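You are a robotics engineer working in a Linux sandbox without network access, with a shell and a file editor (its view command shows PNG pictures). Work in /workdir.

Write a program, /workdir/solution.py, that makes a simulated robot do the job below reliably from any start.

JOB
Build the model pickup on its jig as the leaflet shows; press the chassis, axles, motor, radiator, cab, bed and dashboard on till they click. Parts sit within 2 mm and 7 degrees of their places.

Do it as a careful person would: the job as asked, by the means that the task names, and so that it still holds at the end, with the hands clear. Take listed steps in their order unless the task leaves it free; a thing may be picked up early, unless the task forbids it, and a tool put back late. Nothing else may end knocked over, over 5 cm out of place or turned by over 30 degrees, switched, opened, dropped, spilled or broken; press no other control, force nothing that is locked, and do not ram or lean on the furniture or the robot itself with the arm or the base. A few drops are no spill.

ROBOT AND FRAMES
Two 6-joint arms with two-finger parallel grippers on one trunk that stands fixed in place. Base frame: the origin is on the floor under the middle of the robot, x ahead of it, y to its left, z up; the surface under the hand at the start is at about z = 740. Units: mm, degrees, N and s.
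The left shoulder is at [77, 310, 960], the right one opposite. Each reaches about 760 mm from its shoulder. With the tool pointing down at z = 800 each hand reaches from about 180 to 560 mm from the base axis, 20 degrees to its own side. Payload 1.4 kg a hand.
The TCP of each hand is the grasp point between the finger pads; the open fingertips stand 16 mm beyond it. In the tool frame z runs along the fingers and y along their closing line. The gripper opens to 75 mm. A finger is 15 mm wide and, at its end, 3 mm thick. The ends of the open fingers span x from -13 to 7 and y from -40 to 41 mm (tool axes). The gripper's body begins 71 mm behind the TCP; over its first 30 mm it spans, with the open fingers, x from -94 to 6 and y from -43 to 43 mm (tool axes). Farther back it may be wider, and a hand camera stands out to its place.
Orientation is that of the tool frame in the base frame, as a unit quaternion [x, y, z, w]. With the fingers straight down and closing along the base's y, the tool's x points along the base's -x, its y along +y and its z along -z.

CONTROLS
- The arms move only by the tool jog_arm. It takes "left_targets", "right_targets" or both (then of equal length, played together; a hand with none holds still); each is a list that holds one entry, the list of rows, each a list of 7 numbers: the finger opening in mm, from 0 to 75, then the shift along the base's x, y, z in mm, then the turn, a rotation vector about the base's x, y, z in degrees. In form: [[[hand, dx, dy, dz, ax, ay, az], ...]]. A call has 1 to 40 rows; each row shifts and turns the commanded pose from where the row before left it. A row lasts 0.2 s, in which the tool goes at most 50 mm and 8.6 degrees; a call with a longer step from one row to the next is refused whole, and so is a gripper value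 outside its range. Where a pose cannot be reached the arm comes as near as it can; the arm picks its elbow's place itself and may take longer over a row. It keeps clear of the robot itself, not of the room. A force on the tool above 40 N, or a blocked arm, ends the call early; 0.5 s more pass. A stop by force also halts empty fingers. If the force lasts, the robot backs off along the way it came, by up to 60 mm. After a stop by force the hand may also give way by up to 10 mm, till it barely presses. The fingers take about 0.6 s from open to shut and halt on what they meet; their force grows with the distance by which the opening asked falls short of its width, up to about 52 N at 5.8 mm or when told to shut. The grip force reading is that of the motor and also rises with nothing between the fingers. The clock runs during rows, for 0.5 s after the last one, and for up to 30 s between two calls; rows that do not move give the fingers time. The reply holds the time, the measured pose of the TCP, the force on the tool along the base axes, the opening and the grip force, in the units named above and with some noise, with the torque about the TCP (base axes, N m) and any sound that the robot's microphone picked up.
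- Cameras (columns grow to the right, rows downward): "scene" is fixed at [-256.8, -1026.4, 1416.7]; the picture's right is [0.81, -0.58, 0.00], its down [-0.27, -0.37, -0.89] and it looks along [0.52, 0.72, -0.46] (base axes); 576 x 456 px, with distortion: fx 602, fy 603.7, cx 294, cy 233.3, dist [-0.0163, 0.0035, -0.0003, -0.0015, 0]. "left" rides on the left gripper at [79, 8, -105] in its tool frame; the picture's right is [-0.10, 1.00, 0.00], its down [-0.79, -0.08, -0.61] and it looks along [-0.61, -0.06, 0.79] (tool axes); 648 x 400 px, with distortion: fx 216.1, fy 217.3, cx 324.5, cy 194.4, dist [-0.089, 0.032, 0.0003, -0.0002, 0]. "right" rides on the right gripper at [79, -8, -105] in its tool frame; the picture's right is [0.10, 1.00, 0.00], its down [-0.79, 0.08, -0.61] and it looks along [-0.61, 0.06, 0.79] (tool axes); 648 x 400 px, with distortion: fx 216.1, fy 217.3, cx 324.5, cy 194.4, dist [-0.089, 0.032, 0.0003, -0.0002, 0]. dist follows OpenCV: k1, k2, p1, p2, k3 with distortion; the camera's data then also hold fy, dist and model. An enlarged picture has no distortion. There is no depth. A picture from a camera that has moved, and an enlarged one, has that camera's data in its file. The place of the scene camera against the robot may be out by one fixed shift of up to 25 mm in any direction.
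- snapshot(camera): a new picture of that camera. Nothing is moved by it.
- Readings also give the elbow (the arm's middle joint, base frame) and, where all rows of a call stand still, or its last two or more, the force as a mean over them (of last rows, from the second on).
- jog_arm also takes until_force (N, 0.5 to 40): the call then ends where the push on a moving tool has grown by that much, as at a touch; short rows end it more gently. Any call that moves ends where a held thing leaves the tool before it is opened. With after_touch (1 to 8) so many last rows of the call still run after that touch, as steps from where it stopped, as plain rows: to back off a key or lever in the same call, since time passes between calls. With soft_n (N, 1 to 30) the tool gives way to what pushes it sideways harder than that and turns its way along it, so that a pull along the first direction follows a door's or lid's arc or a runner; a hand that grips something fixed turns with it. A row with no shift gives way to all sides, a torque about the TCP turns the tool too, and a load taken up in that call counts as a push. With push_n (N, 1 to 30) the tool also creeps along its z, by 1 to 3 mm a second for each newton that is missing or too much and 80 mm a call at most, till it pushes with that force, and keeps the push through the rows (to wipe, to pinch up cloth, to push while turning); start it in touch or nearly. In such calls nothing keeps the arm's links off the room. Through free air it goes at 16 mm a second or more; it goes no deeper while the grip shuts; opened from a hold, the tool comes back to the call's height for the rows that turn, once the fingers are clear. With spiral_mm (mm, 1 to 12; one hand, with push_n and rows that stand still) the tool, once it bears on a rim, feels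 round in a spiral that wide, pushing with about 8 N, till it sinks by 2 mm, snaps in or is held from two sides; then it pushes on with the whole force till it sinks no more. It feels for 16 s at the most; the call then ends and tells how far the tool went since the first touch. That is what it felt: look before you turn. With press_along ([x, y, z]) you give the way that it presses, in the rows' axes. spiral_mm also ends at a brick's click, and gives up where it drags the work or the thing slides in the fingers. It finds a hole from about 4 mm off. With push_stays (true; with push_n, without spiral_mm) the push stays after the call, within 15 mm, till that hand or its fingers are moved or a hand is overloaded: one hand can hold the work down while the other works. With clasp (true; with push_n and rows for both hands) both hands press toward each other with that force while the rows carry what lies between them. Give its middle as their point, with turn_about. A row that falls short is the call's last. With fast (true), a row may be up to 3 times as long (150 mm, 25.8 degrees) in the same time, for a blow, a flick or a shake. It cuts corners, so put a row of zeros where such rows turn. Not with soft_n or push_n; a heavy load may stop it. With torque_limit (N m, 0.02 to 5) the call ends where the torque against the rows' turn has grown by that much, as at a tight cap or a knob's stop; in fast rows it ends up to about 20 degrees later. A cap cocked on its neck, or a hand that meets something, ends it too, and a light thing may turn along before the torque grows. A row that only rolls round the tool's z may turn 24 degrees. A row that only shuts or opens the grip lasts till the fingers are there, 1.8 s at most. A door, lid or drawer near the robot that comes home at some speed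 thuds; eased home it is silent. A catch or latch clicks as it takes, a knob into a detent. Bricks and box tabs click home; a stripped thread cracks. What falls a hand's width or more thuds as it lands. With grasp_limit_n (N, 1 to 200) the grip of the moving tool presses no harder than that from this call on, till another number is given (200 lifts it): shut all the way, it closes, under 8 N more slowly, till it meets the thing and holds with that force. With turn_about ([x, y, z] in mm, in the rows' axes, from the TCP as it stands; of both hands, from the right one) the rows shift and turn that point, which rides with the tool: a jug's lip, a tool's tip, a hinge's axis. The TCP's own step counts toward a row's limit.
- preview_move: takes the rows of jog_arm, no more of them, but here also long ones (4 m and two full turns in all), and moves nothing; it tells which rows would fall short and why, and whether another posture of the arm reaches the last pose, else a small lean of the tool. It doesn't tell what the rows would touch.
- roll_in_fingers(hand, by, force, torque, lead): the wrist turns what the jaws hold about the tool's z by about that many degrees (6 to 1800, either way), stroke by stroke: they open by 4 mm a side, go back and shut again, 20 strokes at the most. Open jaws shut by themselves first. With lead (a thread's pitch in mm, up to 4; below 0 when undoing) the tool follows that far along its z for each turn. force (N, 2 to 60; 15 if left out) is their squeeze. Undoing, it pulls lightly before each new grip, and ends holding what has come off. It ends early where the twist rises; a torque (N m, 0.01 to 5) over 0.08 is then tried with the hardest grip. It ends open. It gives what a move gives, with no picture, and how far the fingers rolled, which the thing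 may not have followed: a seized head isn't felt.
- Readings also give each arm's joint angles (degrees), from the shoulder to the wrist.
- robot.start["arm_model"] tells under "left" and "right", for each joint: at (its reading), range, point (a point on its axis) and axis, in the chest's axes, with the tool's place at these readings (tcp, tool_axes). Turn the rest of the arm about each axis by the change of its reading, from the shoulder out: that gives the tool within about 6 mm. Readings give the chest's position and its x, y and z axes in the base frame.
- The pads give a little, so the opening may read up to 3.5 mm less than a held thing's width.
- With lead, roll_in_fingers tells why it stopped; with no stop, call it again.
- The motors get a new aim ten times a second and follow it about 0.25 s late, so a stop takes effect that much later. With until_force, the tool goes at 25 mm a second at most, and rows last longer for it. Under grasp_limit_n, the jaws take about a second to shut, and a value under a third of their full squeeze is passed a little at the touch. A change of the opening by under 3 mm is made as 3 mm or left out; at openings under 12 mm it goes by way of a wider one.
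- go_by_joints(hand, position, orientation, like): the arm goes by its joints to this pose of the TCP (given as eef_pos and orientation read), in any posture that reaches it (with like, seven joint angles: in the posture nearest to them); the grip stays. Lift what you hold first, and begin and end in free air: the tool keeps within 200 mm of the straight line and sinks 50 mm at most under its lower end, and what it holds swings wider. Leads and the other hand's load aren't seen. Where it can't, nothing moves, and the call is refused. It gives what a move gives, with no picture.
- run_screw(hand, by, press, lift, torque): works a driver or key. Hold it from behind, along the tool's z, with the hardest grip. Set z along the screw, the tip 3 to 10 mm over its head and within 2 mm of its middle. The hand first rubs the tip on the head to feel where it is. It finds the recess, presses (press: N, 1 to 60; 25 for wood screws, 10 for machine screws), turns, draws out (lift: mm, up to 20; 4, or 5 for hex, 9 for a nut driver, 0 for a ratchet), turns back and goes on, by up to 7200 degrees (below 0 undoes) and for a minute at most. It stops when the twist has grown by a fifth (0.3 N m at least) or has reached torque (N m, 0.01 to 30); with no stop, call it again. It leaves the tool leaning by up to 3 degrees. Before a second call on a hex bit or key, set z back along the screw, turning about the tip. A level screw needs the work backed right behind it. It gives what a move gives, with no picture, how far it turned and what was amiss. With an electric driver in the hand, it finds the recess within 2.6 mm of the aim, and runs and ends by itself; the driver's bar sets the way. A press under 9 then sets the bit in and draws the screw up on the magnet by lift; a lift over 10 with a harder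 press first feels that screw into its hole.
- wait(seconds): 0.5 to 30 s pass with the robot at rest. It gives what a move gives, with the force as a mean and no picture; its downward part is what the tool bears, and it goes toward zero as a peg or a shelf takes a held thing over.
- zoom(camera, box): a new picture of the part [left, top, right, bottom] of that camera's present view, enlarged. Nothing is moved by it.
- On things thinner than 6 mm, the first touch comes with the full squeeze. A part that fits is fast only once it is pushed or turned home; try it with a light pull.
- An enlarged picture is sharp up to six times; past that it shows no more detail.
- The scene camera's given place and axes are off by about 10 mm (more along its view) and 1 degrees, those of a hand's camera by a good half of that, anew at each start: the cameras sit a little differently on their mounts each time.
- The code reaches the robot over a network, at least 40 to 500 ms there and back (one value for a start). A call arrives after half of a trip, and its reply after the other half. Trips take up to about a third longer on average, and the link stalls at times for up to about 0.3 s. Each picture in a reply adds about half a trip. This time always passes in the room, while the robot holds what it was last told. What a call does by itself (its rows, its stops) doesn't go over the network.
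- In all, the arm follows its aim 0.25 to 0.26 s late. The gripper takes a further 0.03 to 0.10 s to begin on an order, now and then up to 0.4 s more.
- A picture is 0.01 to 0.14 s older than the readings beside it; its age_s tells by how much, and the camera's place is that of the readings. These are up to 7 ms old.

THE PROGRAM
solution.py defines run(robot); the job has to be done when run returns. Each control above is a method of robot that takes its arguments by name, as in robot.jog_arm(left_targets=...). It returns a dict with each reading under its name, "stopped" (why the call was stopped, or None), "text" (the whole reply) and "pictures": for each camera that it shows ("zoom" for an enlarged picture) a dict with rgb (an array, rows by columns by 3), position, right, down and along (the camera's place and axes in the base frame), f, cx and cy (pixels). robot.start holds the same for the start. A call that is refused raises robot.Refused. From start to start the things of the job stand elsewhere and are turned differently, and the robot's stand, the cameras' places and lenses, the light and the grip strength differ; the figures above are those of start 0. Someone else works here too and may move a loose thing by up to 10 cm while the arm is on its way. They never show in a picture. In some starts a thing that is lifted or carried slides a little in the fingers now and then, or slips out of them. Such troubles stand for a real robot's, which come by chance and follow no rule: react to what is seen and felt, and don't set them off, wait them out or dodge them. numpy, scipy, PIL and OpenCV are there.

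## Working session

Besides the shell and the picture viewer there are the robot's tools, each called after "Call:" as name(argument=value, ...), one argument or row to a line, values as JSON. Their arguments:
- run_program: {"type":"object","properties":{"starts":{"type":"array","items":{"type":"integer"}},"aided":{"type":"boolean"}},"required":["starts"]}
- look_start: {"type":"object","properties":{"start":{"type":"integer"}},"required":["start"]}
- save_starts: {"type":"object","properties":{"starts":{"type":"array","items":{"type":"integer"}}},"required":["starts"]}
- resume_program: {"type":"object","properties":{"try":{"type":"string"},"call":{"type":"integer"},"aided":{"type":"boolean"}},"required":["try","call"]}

Start 0 reads:
clock: 0.0
left_eef_pos: [270.3, 451.3, 964.1]
left_orientation: [0.0, 1.0, 0.001, 0.0]
left_ft_force: [0.5, -0.1, -0.2]
left_wrist_torque: [0.0, 0.02, 0.01]
left_finger_gap: 75.0
left_gripper_force: 0.0
left_joint angles: [-30.6, 5.3, 0.0, 102.7, 72.0, 90.1, -30.7]
left_elbow: [98.0, 323.1, 1222.9]
right_eef_pos: [289.0, -167.8, 1027.1]
right_orientation: [0.0, 1.0, 0.002, -0.001]
right_ft_force: [0.9, 0.4, 0.2]
right_wrist_torque: [-0.01, -0.03, 0.0]
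right_finger_gap: 75.0
right_gripper_force: 0.0
right_joint angles: [25.7, 7.6, 0.0, 85.8, 86.6, 89.8, 25.7]
right_elbow: [110.1, -276.0, 1221.9]
chest position: [-0.2, 0.0, 960.1]
chest axes: [[1.0, 0.0004, 0.0], [-0.0004, 1.0, 0.0], [0.0, 0.0, 1.0]]
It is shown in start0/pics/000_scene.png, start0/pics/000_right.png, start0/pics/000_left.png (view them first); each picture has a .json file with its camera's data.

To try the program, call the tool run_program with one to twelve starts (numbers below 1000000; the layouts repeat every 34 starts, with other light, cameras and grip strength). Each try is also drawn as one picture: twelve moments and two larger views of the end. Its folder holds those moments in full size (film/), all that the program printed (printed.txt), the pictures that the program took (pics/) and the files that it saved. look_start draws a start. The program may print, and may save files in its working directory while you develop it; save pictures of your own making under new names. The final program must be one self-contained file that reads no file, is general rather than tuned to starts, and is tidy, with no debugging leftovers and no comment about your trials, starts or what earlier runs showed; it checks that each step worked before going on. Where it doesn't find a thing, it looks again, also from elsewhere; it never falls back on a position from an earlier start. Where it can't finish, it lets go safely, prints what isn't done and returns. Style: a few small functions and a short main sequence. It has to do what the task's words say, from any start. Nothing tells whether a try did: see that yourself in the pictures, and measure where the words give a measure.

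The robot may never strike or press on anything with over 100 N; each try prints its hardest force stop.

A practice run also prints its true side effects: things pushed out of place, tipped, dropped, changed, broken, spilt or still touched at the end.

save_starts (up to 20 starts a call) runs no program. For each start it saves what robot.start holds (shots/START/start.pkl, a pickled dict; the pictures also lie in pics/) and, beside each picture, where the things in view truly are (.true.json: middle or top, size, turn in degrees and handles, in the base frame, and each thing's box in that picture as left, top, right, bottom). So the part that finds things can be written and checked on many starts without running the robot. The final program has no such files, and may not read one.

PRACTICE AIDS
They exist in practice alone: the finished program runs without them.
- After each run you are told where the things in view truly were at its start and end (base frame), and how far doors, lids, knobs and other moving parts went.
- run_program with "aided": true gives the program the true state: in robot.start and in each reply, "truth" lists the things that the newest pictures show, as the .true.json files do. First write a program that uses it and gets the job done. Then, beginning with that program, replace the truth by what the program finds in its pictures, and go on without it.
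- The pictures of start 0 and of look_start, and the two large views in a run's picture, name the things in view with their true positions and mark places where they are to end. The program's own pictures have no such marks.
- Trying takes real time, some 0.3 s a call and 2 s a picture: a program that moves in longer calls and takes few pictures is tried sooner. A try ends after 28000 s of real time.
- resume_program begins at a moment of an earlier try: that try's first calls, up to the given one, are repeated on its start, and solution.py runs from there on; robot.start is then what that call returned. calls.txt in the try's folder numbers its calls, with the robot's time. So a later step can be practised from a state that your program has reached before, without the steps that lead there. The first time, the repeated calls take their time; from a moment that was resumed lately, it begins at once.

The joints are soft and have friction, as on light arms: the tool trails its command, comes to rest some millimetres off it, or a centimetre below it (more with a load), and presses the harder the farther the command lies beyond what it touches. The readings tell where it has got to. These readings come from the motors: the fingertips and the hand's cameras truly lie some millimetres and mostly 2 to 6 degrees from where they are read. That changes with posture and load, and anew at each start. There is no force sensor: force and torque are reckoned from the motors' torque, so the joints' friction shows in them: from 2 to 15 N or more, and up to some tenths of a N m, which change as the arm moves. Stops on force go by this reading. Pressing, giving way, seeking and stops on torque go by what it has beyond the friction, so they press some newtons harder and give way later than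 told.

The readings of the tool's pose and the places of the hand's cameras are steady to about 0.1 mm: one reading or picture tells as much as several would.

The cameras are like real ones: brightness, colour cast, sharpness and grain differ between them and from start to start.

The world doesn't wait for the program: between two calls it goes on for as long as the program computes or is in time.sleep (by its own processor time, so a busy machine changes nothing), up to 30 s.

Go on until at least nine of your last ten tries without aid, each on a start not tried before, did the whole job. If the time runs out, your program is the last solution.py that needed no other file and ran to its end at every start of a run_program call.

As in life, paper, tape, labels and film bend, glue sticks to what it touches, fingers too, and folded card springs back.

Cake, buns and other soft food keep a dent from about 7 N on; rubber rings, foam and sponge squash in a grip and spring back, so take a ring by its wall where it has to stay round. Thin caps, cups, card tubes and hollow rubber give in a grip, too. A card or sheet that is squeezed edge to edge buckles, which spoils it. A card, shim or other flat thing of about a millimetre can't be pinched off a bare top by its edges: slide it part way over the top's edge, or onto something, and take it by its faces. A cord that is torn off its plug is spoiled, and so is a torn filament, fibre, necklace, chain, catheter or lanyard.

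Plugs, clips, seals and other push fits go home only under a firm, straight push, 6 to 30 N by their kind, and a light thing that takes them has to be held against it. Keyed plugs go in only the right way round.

```bash
cd /workdir; ls -laR . | head -50; nproc; free -g; python3 -c "import cv2, scipy, numpy; print(cv2.__version__, scipy.__version__, numpy.__version__)"; pip list 2>/dev/null | head -80
```

```text
.:
total 16
drwxr-xr-x  4 agent agent 4096 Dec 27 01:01 .
drwxr-xr-x 22 root  root  4096 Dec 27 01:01 ..
drwxr-xr-x  2 agent agent 4096 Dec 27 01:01 pics
drwxr-xr-x  3 agent agent 4096 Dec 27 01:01 start0

./pics:
total 8
drwxr-xr-x 2 agent agent 4096 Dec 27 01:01 .
drwxr-xr-x 4 agent agent 4096 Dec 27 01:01 ..

./start0:
total 12
drwxr-xr-x 3 agent agent 4096 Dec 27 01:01 .
drwxr-xr-x 4 agent agent 4096 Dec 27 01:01 ..
drwxr-xr-x 2 agent agent 4096 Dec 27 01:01 pics

./start0/pics:
total 1188
drwxr-xr-x 2 agent agent   4096 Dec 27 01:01 .
drwxr-xr-x 3 agent agent   4096 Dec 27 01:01 ..
-rw-r--r-- 1 agent agent    273 Jan  1  1970 000_left.json
-rw-r--r-- 1 agent agent 374727 Jan  1  1970 000_left.png
-rw-r--r-- 1 agent agent    273 Jan  1  1970 000_right.json
-rw-r--r-- 1 agent agent 399277 Jan  1  1970 000_right.png
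-rw-r--r-- 1 agent agent    277 Jan  1  1970 000_scene.json
-rw-r--r-- 1 agent agent 417225 Jan  1  1970 000_scene.png
2
               total        used        free      shared  buff/cache   available
Mem:               3           0           3           0           0           3
Swap:              0           0           0
4.12.0 1.16.1 2.3.5
```

View /workdir/start0/pics/000_scene.png

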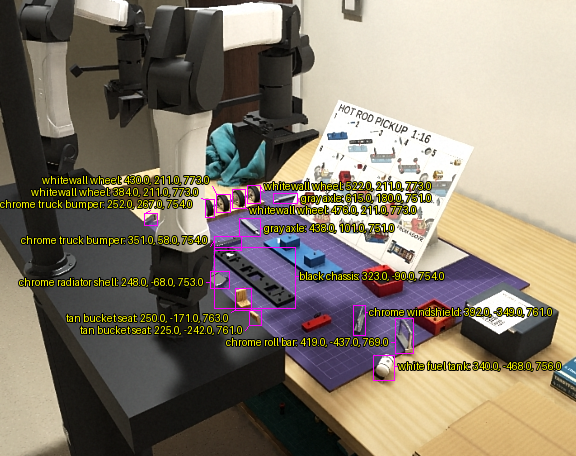

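View /workdir/start0/pics/000_right.png

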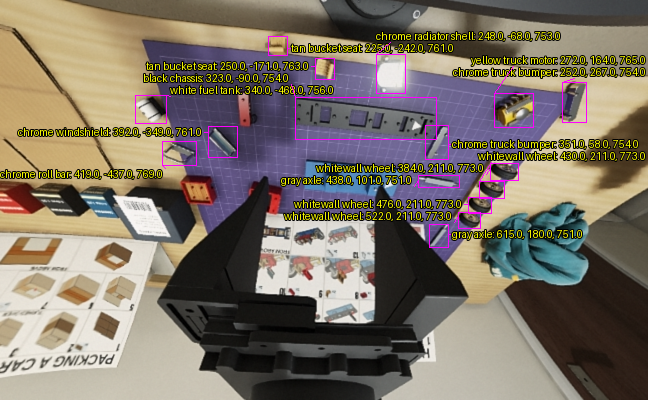

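View /workdir/start0/pics/000_left.png

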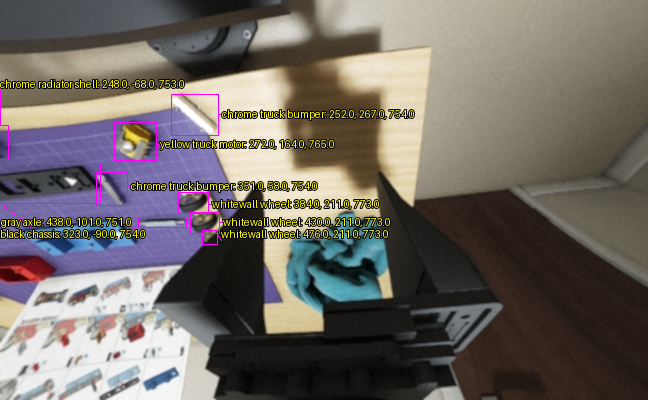

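Call:
save_starts(
  starts=[0,1,2,3,4,5,6,7,8,9,10,11,12,13,14,15,16,17,18,19],
)

```text
shots/0: start.pkl, pics/000_scene.true.json, pics/000_right.true.json, pics/000_left.true.json
shots/1: start.pkl, pics/000_scene.true.json, pics/000_right.true.json, pics/000_left.true.json
shots/2: start.pkl, pics/000_scene.true.json, pics/000_right.true.json, pics/000_left.true.json
shots/3: start.pkl, pics/000_scene.true.json, pics/000_right.true.json, pics/000_left.true.json
shots/4: start.pkl, pics/000_scene.true.json, pics/000_right.true.json, pics/000_left.true.json
shots/5: start.pkl, pics/000_scene.true.json, pics/000_right.true.json, pics/000_left.true.json
shots/6: start.pkl, pics/000_scene.true.json, pics/000_right.true.json, pics/000_left.true.json
shots/7: start.pkl, pics/000_scene.true.json, pics/000_right.true.json, pics/000_left.true.json
shots/8: start.pkl, pics/000_scene.true.json, pics/000_right.true.json, pics/000_left.true.json
shots/9: start.pkl, pics/000_scene.true.json, pics/000_right.true.json, pics/000_left.true.json
shots/10: start.pkl, pics/000_scene.true.json, pics/000_right.true.json, pics/000_left.true.json
shots/11: start.pkl, pics/000_scene.true.json, pics/000_right.true.json, pics/000_left.true.json
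shots/12: start.pkl, pics/000_scene.true.json, pics/000_right.true.json, pics/000_left.true.json
shots/13: start.pkl, pics/000_scene.true.json, pics/000_right.true.json, pics/000_left.true.json
shots/14: start.pkl, pics/000_scene.true.json, pics/000_right.true.json, pics/000_left.true.json
shots/15: start.pkl, pics/000_scene.true.json, pics/000_right.true.json, pics/000_left.true.json
shots/16: start.pkl, pics/000_scene.true.json, pics/000_right.true.json, pics/000_left.true.json
shots/17: start.pkl, pics/000_scene.true.json, pics/000_right.true.json, pics/000_left.true.json
shots/18: start.pkl, pics/000_scene.true.json, pics/000_right.true.json, pics/000_left.true.json
shots/19: start.pkl, pics/000_scene.true.json, pics/000_right.true.json, pics/000_left.true.json
```

```bash
cd /workdir; cat start0/pics/*.json; python3 --version; python3 -m pip list 2>/dev/null; which gcc g++ cc clang
```

```text
{"position": [191.5, 460.0, 1069.0], "right": [0.0963, 0.9954, 0.0015], "down": [0.7869, -0.077, 0.6123], "along": [0.6096, -0.0578, -0.7907], "f": 216.1, "cx": 324.5, "cy": 194.4, "fy": 217.3, "dist": [-0.089, 0.032, 0.0003, -0.0002, 0], "model": "radial", "age_s": 0.019}{"position": [210.4, -176.4, 1131.6], "right": [-0.0981, 0.9952, 0.0039], "down": [0.7875, 0.0751, 0.6117], "along": [0.6084, 0.063, -0.7911], "f": 216.1, "cx": 324.5, "cy": 194.4, "fy": 217.3, "dist": [-0.089, 0.032, 0.0003, -0.0002, 0], "model": "radial", "age_s": 0.026}{"position": [-256.8, -1026.4, 1416.7], "right": [0.8128, -0.5826, 0.0], "down": [-0.2652, -0.37, -0.8904], "along": [0.5188, 0.7237, -0.4552], "f": 602.0, "cx": 294.0, "cy": 233.3, "fy": 603.7, "dist": [-0.0163, 0.0035, -0.0003, -0.0015, 0], "model": "radial", "age_s": 0.029}Python 3.13.15which: no gcc in (/usr/local/sbin:/usr/local/bin:/usr/sbin:/usr/bin:/sbin:/bin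)
which: no g++ in (/usr/local/sbin:/usr/local/bin:/usr/sbin:/usr/bin:/sbin:/bin)
which: no cc in (/usr/local/sbin:/usr/local/bin:/usr/sbin:/usr/bin:/sbin:/bin)
which: no clang in (/usr/local/sbin:/usr/local/bin:/usr/sbin:/usr/bin:/sbin:/bin)
```

```bash
cd /workdir; ls shots/0 shots/0/pics; cat shots/0/pics/000_scene.true.json; echo; cat shots/0/pics/000_right.true.json; python3 -c "
import pickle
d=pickle.load(open('shots/0/start.pkl','rb'))
for k,v in d.items():
    if k!='pictures': print(k,':',v)
for k,v in d['pictures'].items():
    print(k,{a:(b.shape if a=='rgb' else b) for a,b in v.items()})
"; python3 -c "
import pkgutil
print([m.name for m in pkgutil.iter_modules() if 'site-packages' in str(m.module_finder)])"
```

```text
shots/0:
pics
start.pkl

shots/0/pics:
000_left.json
000_left.png
000_left.true.json
000_right.json
000_right.png
000_right.true.json
000_scene.json
000_scene.png
000_scene.true.json
{"time_s": 0.0, "things": [{"name": "chrome truck bumper", "centre": [252.0, 267.0, 754.0], "size": [15.0, 66.0, 16.0], "yaw": 123.0, "tilt": 0, "foot_top_z": [746.0, 762.0], "box": [144, 213, 157, 225]}, {"name": "whitewall wheel", "centre": [384.0, 211.0, 773.0], "size": [46.0, 46.0, 16.0], "yaw": -90.0, "tilt": 90, "foot_top_z": [749.0, 797.0], "box": [205, 199, 214, 217]}, {"name": "whitewall wheel", "centre": [430.0, 211.0, 773.0], "size": [46.0, 46.0, 16.0], "yaw": -90.0, "tilt": 90, "foot_top_z": [749.0, 797.0], "box": [216, 194, 230, 212]}, {"name": "chrome truck bumper", "centre": [351.0, 58.0, 754.0], "size": [15.0, 66.0, 16.0], "yaw": -95.0, "tilt": 0, "foot_top_z": [746.0, 762.0], "box": [214, 236, 241, 250]}, {"name": "whitewall wheel", "centre": [476.0, 211.0, 773.0], "size": [46.0, 46.0, 16.0], "yaw": -90.0, "tilt": 90, "foot_top_z": [749.0, 797.0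], "box": [232, 189, 245, 208]}, {"name": "whitewall wheel", "centre": [522.0, 211.0, 773.0], "size": [46.0, 46.0, 16.0], "yaw": -90.0, "tilt": 90, "foot_top_z": [749.0, 797.0], "box": [247, 185, 260, 203]}, {"name": "tan bucket seat", "centre": [250.0, -171.0, 763.0], "size": [25.0, 22.0, 35.0], "yaw": 83.0, "tilt": 0, "foot_top_z": [746.0, 781.0], "box": [235, 288, 251, 310]}, {"name": "tan bucket seat", "centre": [225.0, -242.0, 761.0], "size": [25.0, 22.0, 35.0], "yaw": 5.0, "tilt": 16, "foot_top_z": [740.0, 781.0], "box": [249, 310, 261, 325]}, {"name": "chrome windshield", "centre": [392.0, -349.0, 761.0], "size": [12.0, 54.0, 30.0], "yaw": -52.0, "tilt": 0, "foot_top_z": [746.0, 776.0], "box": [353, 305, 365, 335]}, {"name": "chrome roll bar", "centre": [419.0, -437.0, 769.0], "size": [14.0, 47.0, 47.0], "yaw": 158.0, "tilt": 0, "foot_top_z": [746.0, 793.0], "box": [395, 318, 413, 353]}, {"name": "white fuel tank", "centre": [340.0, -468.0, 756.0], "size": [21.0, 38.0, 28.0], "yaw": 118.0, "tilt": 22, "foot_top_z": [739.0, 773.0], "box": [373, 355, 394, 380]}, {"name": "black chassis", "centre": [323.0, -90.0, 754.0], "size": [246.0, 44.0, 16.0], "yaw": -90.0, "tilt": 0, "foot_top_z": [746.0, 762.0], "box": [214, 247, 295, 308]}, {"name": "gray axle", "centre": [438.0, 101.0, 751.0], "size": [12.0, 100.0, 10.0], "yaw": 175.0, "tilt": 0, "foot_top_z": [746.0, 756.0], "box": [239, 218, 260, 236]}, {"name": "gray axle", "centre": [615.0, 180.0, 751.0], "size": [12.0, 100.0, 10.0], "yaw": -95.0, "tilt": 0, "foot_top_z": [746.0, 756.0], "box": [273, 193, 297, 203]}, {"name": "yellow truck motor", "centre": [272.0, 164.0, 765.0], "size": [44.0, 45.0, 38.0], "yaw": -49.0, "tilt": 0, "foot_top_z": [746.0, 784.0]}, {"name": "chrome radiator shell", "centre": [248.0, -68.0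, 753.0], "size": [14.0, 55.0, 41.0], "yaw": -120.0, "tilt": 93, "foot_top_z": [743.0, 762.0], "box": [210, 271, 229, 288]}]}
{"time_s": 0.0, "things": [{"name": "chrome truck bumper", "centre": [252.0, 267.0, 754.0], "size": [15.0, 66.0, 16.0], "yaw": 123.0, "tilt": 0, "foot_top_z": [746.0, 762.0], "box": [562, 82, 586, 122]}, {"name": "whitewall wheel", "centre": [384.0, 211.0, 773.0], "size": [46.0, 46.0, 16.0], "yaw": -90.0, "tilt": 90, "foot_top_z": [749.0, 797.0], "box": [490, 163, 518, 180]}, {"name": "whitewall wheel", "centre": [430.0, 211.0, 773.0], "size": [46.0, 46.0, 16.0], "yaw": -90.0, "tilt": 90, "foot_top_z": [749.0, 797.0], "box": [479, 181, 504, 198]}, {"name": "chrome truck bumper", "centre": [351.0, 58.0, 754.0], "size": [15.0, 66.0, 16.0], "yaw": -95.0, "tilt": 0, "foot_top_z": [746.0, 762.0], "box": [425, 125, 448, 159]}, {"name": "whitewall wheel", "centre": [476.0, 211.0, 773.0], "size": [46.0, 46.0, 16.0], "yaw": -90.0, "tilt": 90, "foot_top_z": [749.0, 797.0], "box": [468, 197, 491, 213]}, {"name": "whitewall wheel", "centre": [522.0, 211.0, 773.0], "size": [46.0, 46.0, 16.0], "yaw": -90.0, "tilt": 90, "foot_top_z": [749.0, 797.0], "box": [458, 212, 480, 228]}, {"name": "tan bucket seat", "centre": [250.0, -171.0, 763.0], "size": [25.0, 22.0, 35.0], "yaw": 83.0, "tilt": 0, "foot_top_z": [746.0, 781.0], "box": [315, 58, 334, 79]}, {"name": "tan bucket seat", "centre": [225.0, -242.0, 761.0], "size": [25.0, 22.0, 35.0], "yaw": 5.0, "tilt": 16, "foot_top_z": [740.0, 781.0], "box": [268, 36, 287, 55]}, {"name": "chrome windshield", "centre": [392.0, -349.0, 761.0], "size": [12.0, 54.0, 30.0], "yaw": -52.0, "tilt": 0, "foot_top_z": [746.0, 776.0], "box": [208, 126, 237, 157]}, {"name": "chrome roll bar", "centre": [419.0, -437.0, 769.0], "size": [14.0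, 47.0, 47.0], "yaw": 158.0, "tilt": 0, "foot_top_z": [746.0, 793.0], "box": [162, 141, 196, 165]}, {"name": "white fuel tank", "centre": [340.0, -468.0, 756.0], "size": [21.0, 38.0, 28.0], "yaw": 118.0, "tilt": 22, "foot_top_z": [739.0, 773.0], "box": [135, 95, 166, 123]}, {"name": "black chassis", "centre": [323.0, -90.0, 754.0], "size": [246.0, 44.0, 16.0], "yaw": -90.0, "tilt": 0, "foot_top_z": [746.0, 762.0], "box": [295, 97, 436, 139]}, {"name": "gray axle", "centre": [438.0, 101.0, 751.0], "size": [12.0, 100.0, 10.0], "yaw": 175.0, "tilt": 0, "foot_top_z": [746.0, 756.0], "box": [418, 175, 459, 187]}, {"name": "gray axle", "centre": [615.0, 180.0, 751.0], "size": [12.0, 100.0, 10.0], "yaw": -95.0, "tilt": 0, "foot_top_z": [746.0, 756.0], "box": [429, 224, 448, 247]}, {"name": "yellow truck motor", "centre": [272.0, 164.0, 765.0], "size": [44.0, 45.0, 38.0], "yaw": -49.0, "tilt": 0, "foot_top_z": [746.0, 784.0], "box": [494, 93, 533, 127]}, {"name": "chrome radiator shell", "centre": [248.0, -68.0, 753.0], "size": [14.0, 55.0, 41.0], "yaw": -120.0, "tilt": 93, "foot_top_z": [743.0, 762.0], "box": [376, 54, 405, 93]}]}stopped : None
text : clock: 0.0
left_eef_pos: [270.3, 451.3, 964.1]
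left_orientation: [0.0, 1.0, 0.001, 0.0]
left_ft_force: [0.5, -0.1, -0.2]
left_wrist_torque: [0.0, 0.02, 0.01]
left_finger_gap: 75.0
left_gripper_force: 0.0
left_joint angles: [-30.6, 5.3, 0.0, 102.7, 72.0, 90.1, -30.7]
left_elbow: [98.0, 323.1, 1222.9]
right_eef_pos: [289.0, -167.8, 1027.1]
right_orientation: [0.0, 1.0, 0.002, -0.001]
right_ft_force: [0.9, 0.4, 0.2]
right_wrist_torque: [-0.01, -0.03, 0.0]
right_finger_gap: 75.0
right_gripper_force: 0.0
right_joint angles: [25.7, 7.6, 0.0, 85.8, 86.6, 89.8, 25.7]
right_elbow: [110.1, -276.0, 1221.9]
chest position: [-0.2, 0.0, 960.1]
chest axes: [[1.0, 0.0004, 0.0], [-0.0004, 1.0, 0.0], [0.0, 0.0, 1.0]]
clock : 0.0
left_eef_pos : [270.3, 451.3, 964.1]
left_orientation : [0.0, 1.0, 0.001, 0.0]
left_ft_force : [0.5, -0.1, -0.2]
left_wrist_torque : [0.0, 0.02, 0.01]
left_finger_gap : 75.0
left_gripper_force : 0.0
left_joint angles : [-30.6, 5.3, 0.0, 102.7, 72.0, 90.1, -30.7]
left_elbow : [98.0, 323.1, 1222.9]
right_eef_pos : [289.0, -167.8, 1027.1]
right_orientation : [0.0, 1.0, 0.002, -0.001]
right_ft_force : [0.9, 0.4, 0.2]
right_wrist_torque : [-0.01, -0.03, 0.0]
right_finger_gap : 75.0
right_gripper_force : 0.0
right_joint angles : [25.7, 7.6, 0.0, 85.8, 86.6, 89.8, 25.7]
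right_elbow : [110.1, -276.0, 1221.9]
chest position : [-0.2, 0.0, 960.1]
chest axes : [[1.0, 0.0004, 0.0], [-0.0004, 1.0, 0.0], [0.0, 0.0, 1.0]]
arm_model : {'left': {'at': [-30.65, 5.3, 0.0, 102.69, 71.99, 90.1, -30.65], 'range': [[-148.0, 173.0], [-88.0, 118.0], [0.0, 0.0], [2.0, 175.0], [-88.0, 88.0], [2.0, 178.0], [-118.0, 118.0]], 'point': [[60.0, 300.0, -40.9], [77.2, 310.2, 0.0], [77.2, 310.2, 0.0], [98.2, 322.6, 262.9], [314.6, 450.9, 244.2], [348.6, 471.0, 170.3], [314.6, 450.9, 134.9]], 'axis': [[0.0, 0.0, -1.0], [-0.5098, 0.8603, 0.0], [0.0, 0.0, 0.0], [-0.5098, 0.8603, 0.0], [-0.5098, 0.8603, 0.0], [0.8603, 0.5098, 0.0002], [0.0007, -0.0016, 1.0]], 'slides': [False, False, False, False, False, False, False], 'tcp': [270.5, 451.1, 4.0], 'tool_axes': [[-1.0, 0.0001, 0.0007], [0.0001, 1.0, 0.0016], [-0.0007, 0.0016, -1.0]]}, 'right': {'at': [25.67, 7.62, 0.0, 85.76, 86.61, 89.75, 25.71], 'range': [[-148.0, 173.0], [-88.0, 118.0], [0.0, 0.0], [2.0, 175.0], [-88.0, 88.0], [2.0, 178.0], [-118.0, 118.0]], 'point': [[60.0, -300.0, -40.9], [78.0, -291.3, 0.0], [78.0, -291.3, 0.0], [109.6, -276.2, 261.7], [333.2, -168.7, 307.1], [368.8, -151.6, 233.1], [333.1, -168.6, 197.8]], 'axis': [[0.0, 0.0, 1.0], [-0.4331, 0.9013, 0.0], [0.0, 0.0, 0.0], [-0.4331, 0.9013, 0.0], [-0.4331, 0.9013, 0.0], [-0.9013, -0.4331, -0.0001], [-0.0018, 0.0039, -1.0]], 'slides': [False, False, False, False, False, False, False], 'tcp': [288.9, -168.0, 66.9], 'tool_axes': [[-1.0, 0.0008, 0.0018], [0.0008, 1.0, 0.0039], [-0.0018, 0.0039, -1.0]]}}
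scene {'position': array([ -256.8, -1026.4,  1416.7]), 'right': array([ 0.8128, -0.5826,  0.    ]), 'down': array([-0.2652, -0.37  , -0.8904]), 'along': array([ 0.5188,  0.7237, -0.4552]), 'f': 602.0, 'cx': 294.0, 'cy': 233.3, 'fy': 603.7, 'dist': array([-0.0163,  0.0035, -0.0003, -0.0015,  0.    ]), 'model': 'radial', 'age_s': 0.029, 'rgb': (456, 576, 3)}
right {'position': array([ 210.4, -176.4, 1131.6]), 'right': array([-0.0981,  0.9952,  0.0039]), 'down': array([0.7875, 0.0751, 0.6117]), 'along': array([ 0.6084,  0.063 , -0.7911]), 'f': 216.1, 'cx': 324.5, 'cy': 194.4, 'fy': 217.3, 'dist': array([-0.089 ,  0.032 ,  0.0003, -0.0002,  0.    ]), 'model': 'radial', 'age_s': 0.026, 'rgb': (400, 648, 3)}
left {'position': array([ 191.5,  460. , 1069. ]), 'right': array([0.0963, 0.9954, 0.0015]), 'down': array([ 0.7869, -0.077 ,  0.6123]), 'along': array([ 0.6096, -0.0578, -0.7907]), 'f': 216.1, 'cx': 324.5, 'cy': 194.4, 'fy': 217.3, 'dist': array([-0.089 ,  0.032 ,  0.0003, -0.0002,  0.    ]), 'model': 'radial', 'age_s': 0.019, 'rgb': (400, 648, 3)}
['OpenGL', 'PIL', 'absl', 'etils', 'fsspec', 'glfw', 'importlib_resources', 'mujoco', 'numpy', 'scipy', 'typing_extensions', 'zipp']
```

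```bash
cd /workdir; cat > solution.py <<'EOF'
def run(robot):
    for box in ([300,90,480,270],[305,95,401,171],[380,110,476,186],[300,150,396,226],[360,170,456,246],[330,200,426,276],[200,200,360,330],[320,260,480,390],[190,170,310,260]):
        r = robot.zoom(camera="scene", box=box)
        print(r["text"])
        print({k:(v.shape if k=='rgb' else v) for k,v in r["pictures"]["zoom"].items()})
    for box in ([280,50,450,160],[120,80,290,210]):
        r = robot.zoom(camera="right", box=box)
        print(r["text"])
        print({k:(v.shape if k=='rgb' else v) for k,v in r["pictures"]["zoom"].items()})
    print(robot.start.get("truth"))
    print(r.keys())
EOF
python3 - <<'EOF'
import cv2, numpy as np
ims=[cv2.imread(f'/workdir/shots/{i}/pics/000_scene.png') for i in range(12)]
print([i.shape for i in ims])
ims=[cv2.resize(i,(576,456)) for i in ims]
cv2.imwrite('/workdir/m.png',np.vstack([np.hstack(ims[i*3:i*3+3]) for i in range(4)]))
EOF
```

```text
[(456, 576, 3), (456, 576, 3), (456, 576, 3), (456, 576, 3), (456, 576, 3), (456, 576, 3), (456, 576, 3), (456, 576, 3), (456, 576, 3), (456, 576, 3), (456, 576, 3), (456, 576, 3)]
```

Call:
run_program(
  starts=[0],
  aided=true,
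)

```text
start 0: the program ran to its end; ended at 6 s after 11 calls; force stops 0; side effects: none; picture: runs/002_start0/film.png
truly, at the start (base frame, mm): chrome truck bumper middle [252.0, 267.0, 754.0], turned 123.0 degrees; whitewall wheel middle [384.0, 211.0, 773.0], turned -90.0 degrees; whitewall wheel middle [430.0, 211.0, 773.0], turned -90.0 degrees; chrome truck bumper middle [351.0, 58.0, 754.0], turned -95.0 degrees; whitewall wheel middle [476.0, 211.0, 773.0], turned -90.0 degrees; whitewall wheel middle [522.0, 211.0, 773.0], turned -90.0 degrees; tan bucket seat middle [250.0, -171.0, 763.0], turned 83.0 degrees; tan bucket seat middle [225.0, -242.0, 761.0], turned 5.0 degrees; chrome windshield middle [392.0, -349.0, 761.0], turned -52.0 degrees; chrome roll bar middle [419.0, -437.0, 769.0], turned 158.0 degrees; white fuel tank middle [340.0, -468.0, 756.0], turned 118.0 degrees; black chassis middle [323.0, -90.0, 754.0], turned -90.0 degrees; gray axle middle [438.0, 101.0, 751.0], turned 175.0 degrees; gray axle middle [615.0, 180.0, 751.0], turned -95.0 degrees; yellow truck motor middle [272.0, 164.0, 765.0], turned -49.0 degrees; chrome radiator shell middle [248.0, -68.0, 753.0], turned -120.0 degrees
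truly, at the end (base frame, mm): chrome truck bumper middle [252.0, 267.0, 754.0], turned 123.0 degrees; whitewall wheel middle [384.0, 211.0, 773.0], turned -90.0 degrees; whitewall wheel middle [430.0, 211.0, 773.0], turned -90.0 degrees; chrome truck bumper middle [351.0, 58.0, 754.0], turned -95.0 degrees; whitewall wheel middle [476.0, 211.0, 773.0], turned -90.0 degrees; whitewall wheel middle [522.0, 211.0, 773.0], turned -90.0 degrees; tan bucket seat middle [250.0, -171.0, 763.0], turned 83.0 degrees; tan bucket seat middle [225.0, -242.0, 761.0], turned 5.0 degrees; chrome windshield middle [392.0, -349.0, 761.0], turned -52.0 degrees; chrome roll bar middle [419.0, -437.0, 769.0], turned 158.0 degrees; white fuel tank middle [340.0, -468.0, 756.0], turned 118.0 degrees; black chassis middle [323.0, -90.0, 754.0], turned -90.0 degrees; gray axle middle [438.0, 101.0, 751.0], turned 175.0 degrees; gray axle middle [615.0, 180.0, 751.0], turned -95.0 degrees; yellow truck motor middle [272.0, 164.0, 765.0], turned -49.0 degrees; chrome radiator shell middle [248.0, -68.0, 753.0], turned -120.0 degrees
': 688.4, 'cy': 350.3, 'age_s': 0.042, 'rgb': (398, 648, 3)}
[{'name': 'chrome truck bumper', 'centre': [252.0, 267.0, 754.0], 'size': [15.0, 66.0, 16.0], 'yaw': 123.0, 'tilt': 0, 'foot_top_z': [746.0, 762.0]}, {'name': 'whitewall wheel', 'centre': [384.0, 211.0, 773.0], 'size': [46.0, 46.0, 16.0], 'yaw': -90.0, 'tilt': 90, 'foot_top_z': [749.0, 797.0]}, {'name': 'whitewall wheel', 'centre': [430.0, 211.0, 773.0], 'size': [46.0, 46.0, 16.0], 'yaw': -90.0, 'tilt': 90, 'foot_top_z': [749.0, 797.0]}, {'name': 'chrome truck bumper', 'centre': [351.0, 58.0, 754.0], 'size': [15.0, 66.0, 16.0], 'yaw': -95.0, 'tilt': 0, 'foot_top_z': [746.0, 762.0]}, {'name': 'whitewall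 wheel', 'centre': [476.0, 211.0, 773.0], 'size': [46.0, 46.0, 16.0], 'yaw': -90.0, 'tilt': 90, 'foot_top_z': [749.0, 797.0]}, {'name': 'whitewall wheel', 'centre': [522.0, 211.0, 773.0], 'size': [46.0, 46.0, 16.0], 'yaw': -90.0, 'tilt': 90, 'foot_top_z': [749.0, 797.0]}, {'name': 'tan bucket seat', 'centre': [250.0, -171.0, 763.0], 'size': [25.0, 22.0, 35.0], 'yaw': 83.0, 'tilt': 0, 'foot_top_z': [746.0, 781.0]}, {'name': 'tan bucket seat', 'centre': [225.0, -242.0, 761.0], 'size': [25.0, 22.0, 35.0], 'yaw': 5.0, 'tilt': 16, 'foot_top_z': [740.0, 781.0]}, {'name': 'chrome windshield', 'centre': [392.0, -349.0, 761.0], 'size': [12.0, 54.0, 30.0], 'yaw': -52.0, 'tilt': 0, 'foot_top_z': [746.0, 776.0]}, {'name': 'chrome roll bar', 'centre': [419.0, -437.0, 769.0], 'size': [14.0, 47.0, 47.0], 'yaw': 158.0, 'tilt': 0, 'foot_top_z': [746.0, 793.0]}, {'name': 'white fuel tank', 'centre': [340.0, -468.0, 756.0], 'size': [21.0, 38.0, 28.0], 'yaw': 118.0, 'tilt': 22, 'foot_top_z': [739.0, 773.0]}, {'name': 'black chassis', 'centre': [323.0, -90.0, 754.0], 'size': [246.0, 44.0, 16.0], 'yaw': -90.0, 'tilt': 0, 'foot_top_z': [746.0, 762.0]}, {'name': 'gray axle', 'centre': [438.0, 101.0, 751.0], 'size': [12.0, 100.0, 10.0], 'yaw': 175.0, 'tilt': 0, 'foot_top_z': [746.0, 756.0]}, {'name': 'gray axle', 'centre': [615.0, 180.0, 751.0], 'size': [12.0, 100.0, 10.0], 'yaw': -95.0, 'tilt': 0, 'foot_top_z': [746.0, 756.0]}, {'name': 'yellow truck motor', 'centre': [272.0, 164.0, 765.0], 'size': [44.0, 45.0, 38.0], 'yaw': -49.0, 'tilt': 0, 'foot_top_z': [746.0, 784.0]}, {'name': 'chrome radiator shell', 'centre': [248.0, -68.0, 753.0], 'size': [14.0, 55.0, 41.0], 'yaw': -120.0, 'tilt': 93, 'foot_top_z': [743.0, 762.0]}]
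dict_keys(['stopped', 'text', '2.89 times; it has an f, cx and cy of its own', 'truth', 'pictures'])
```

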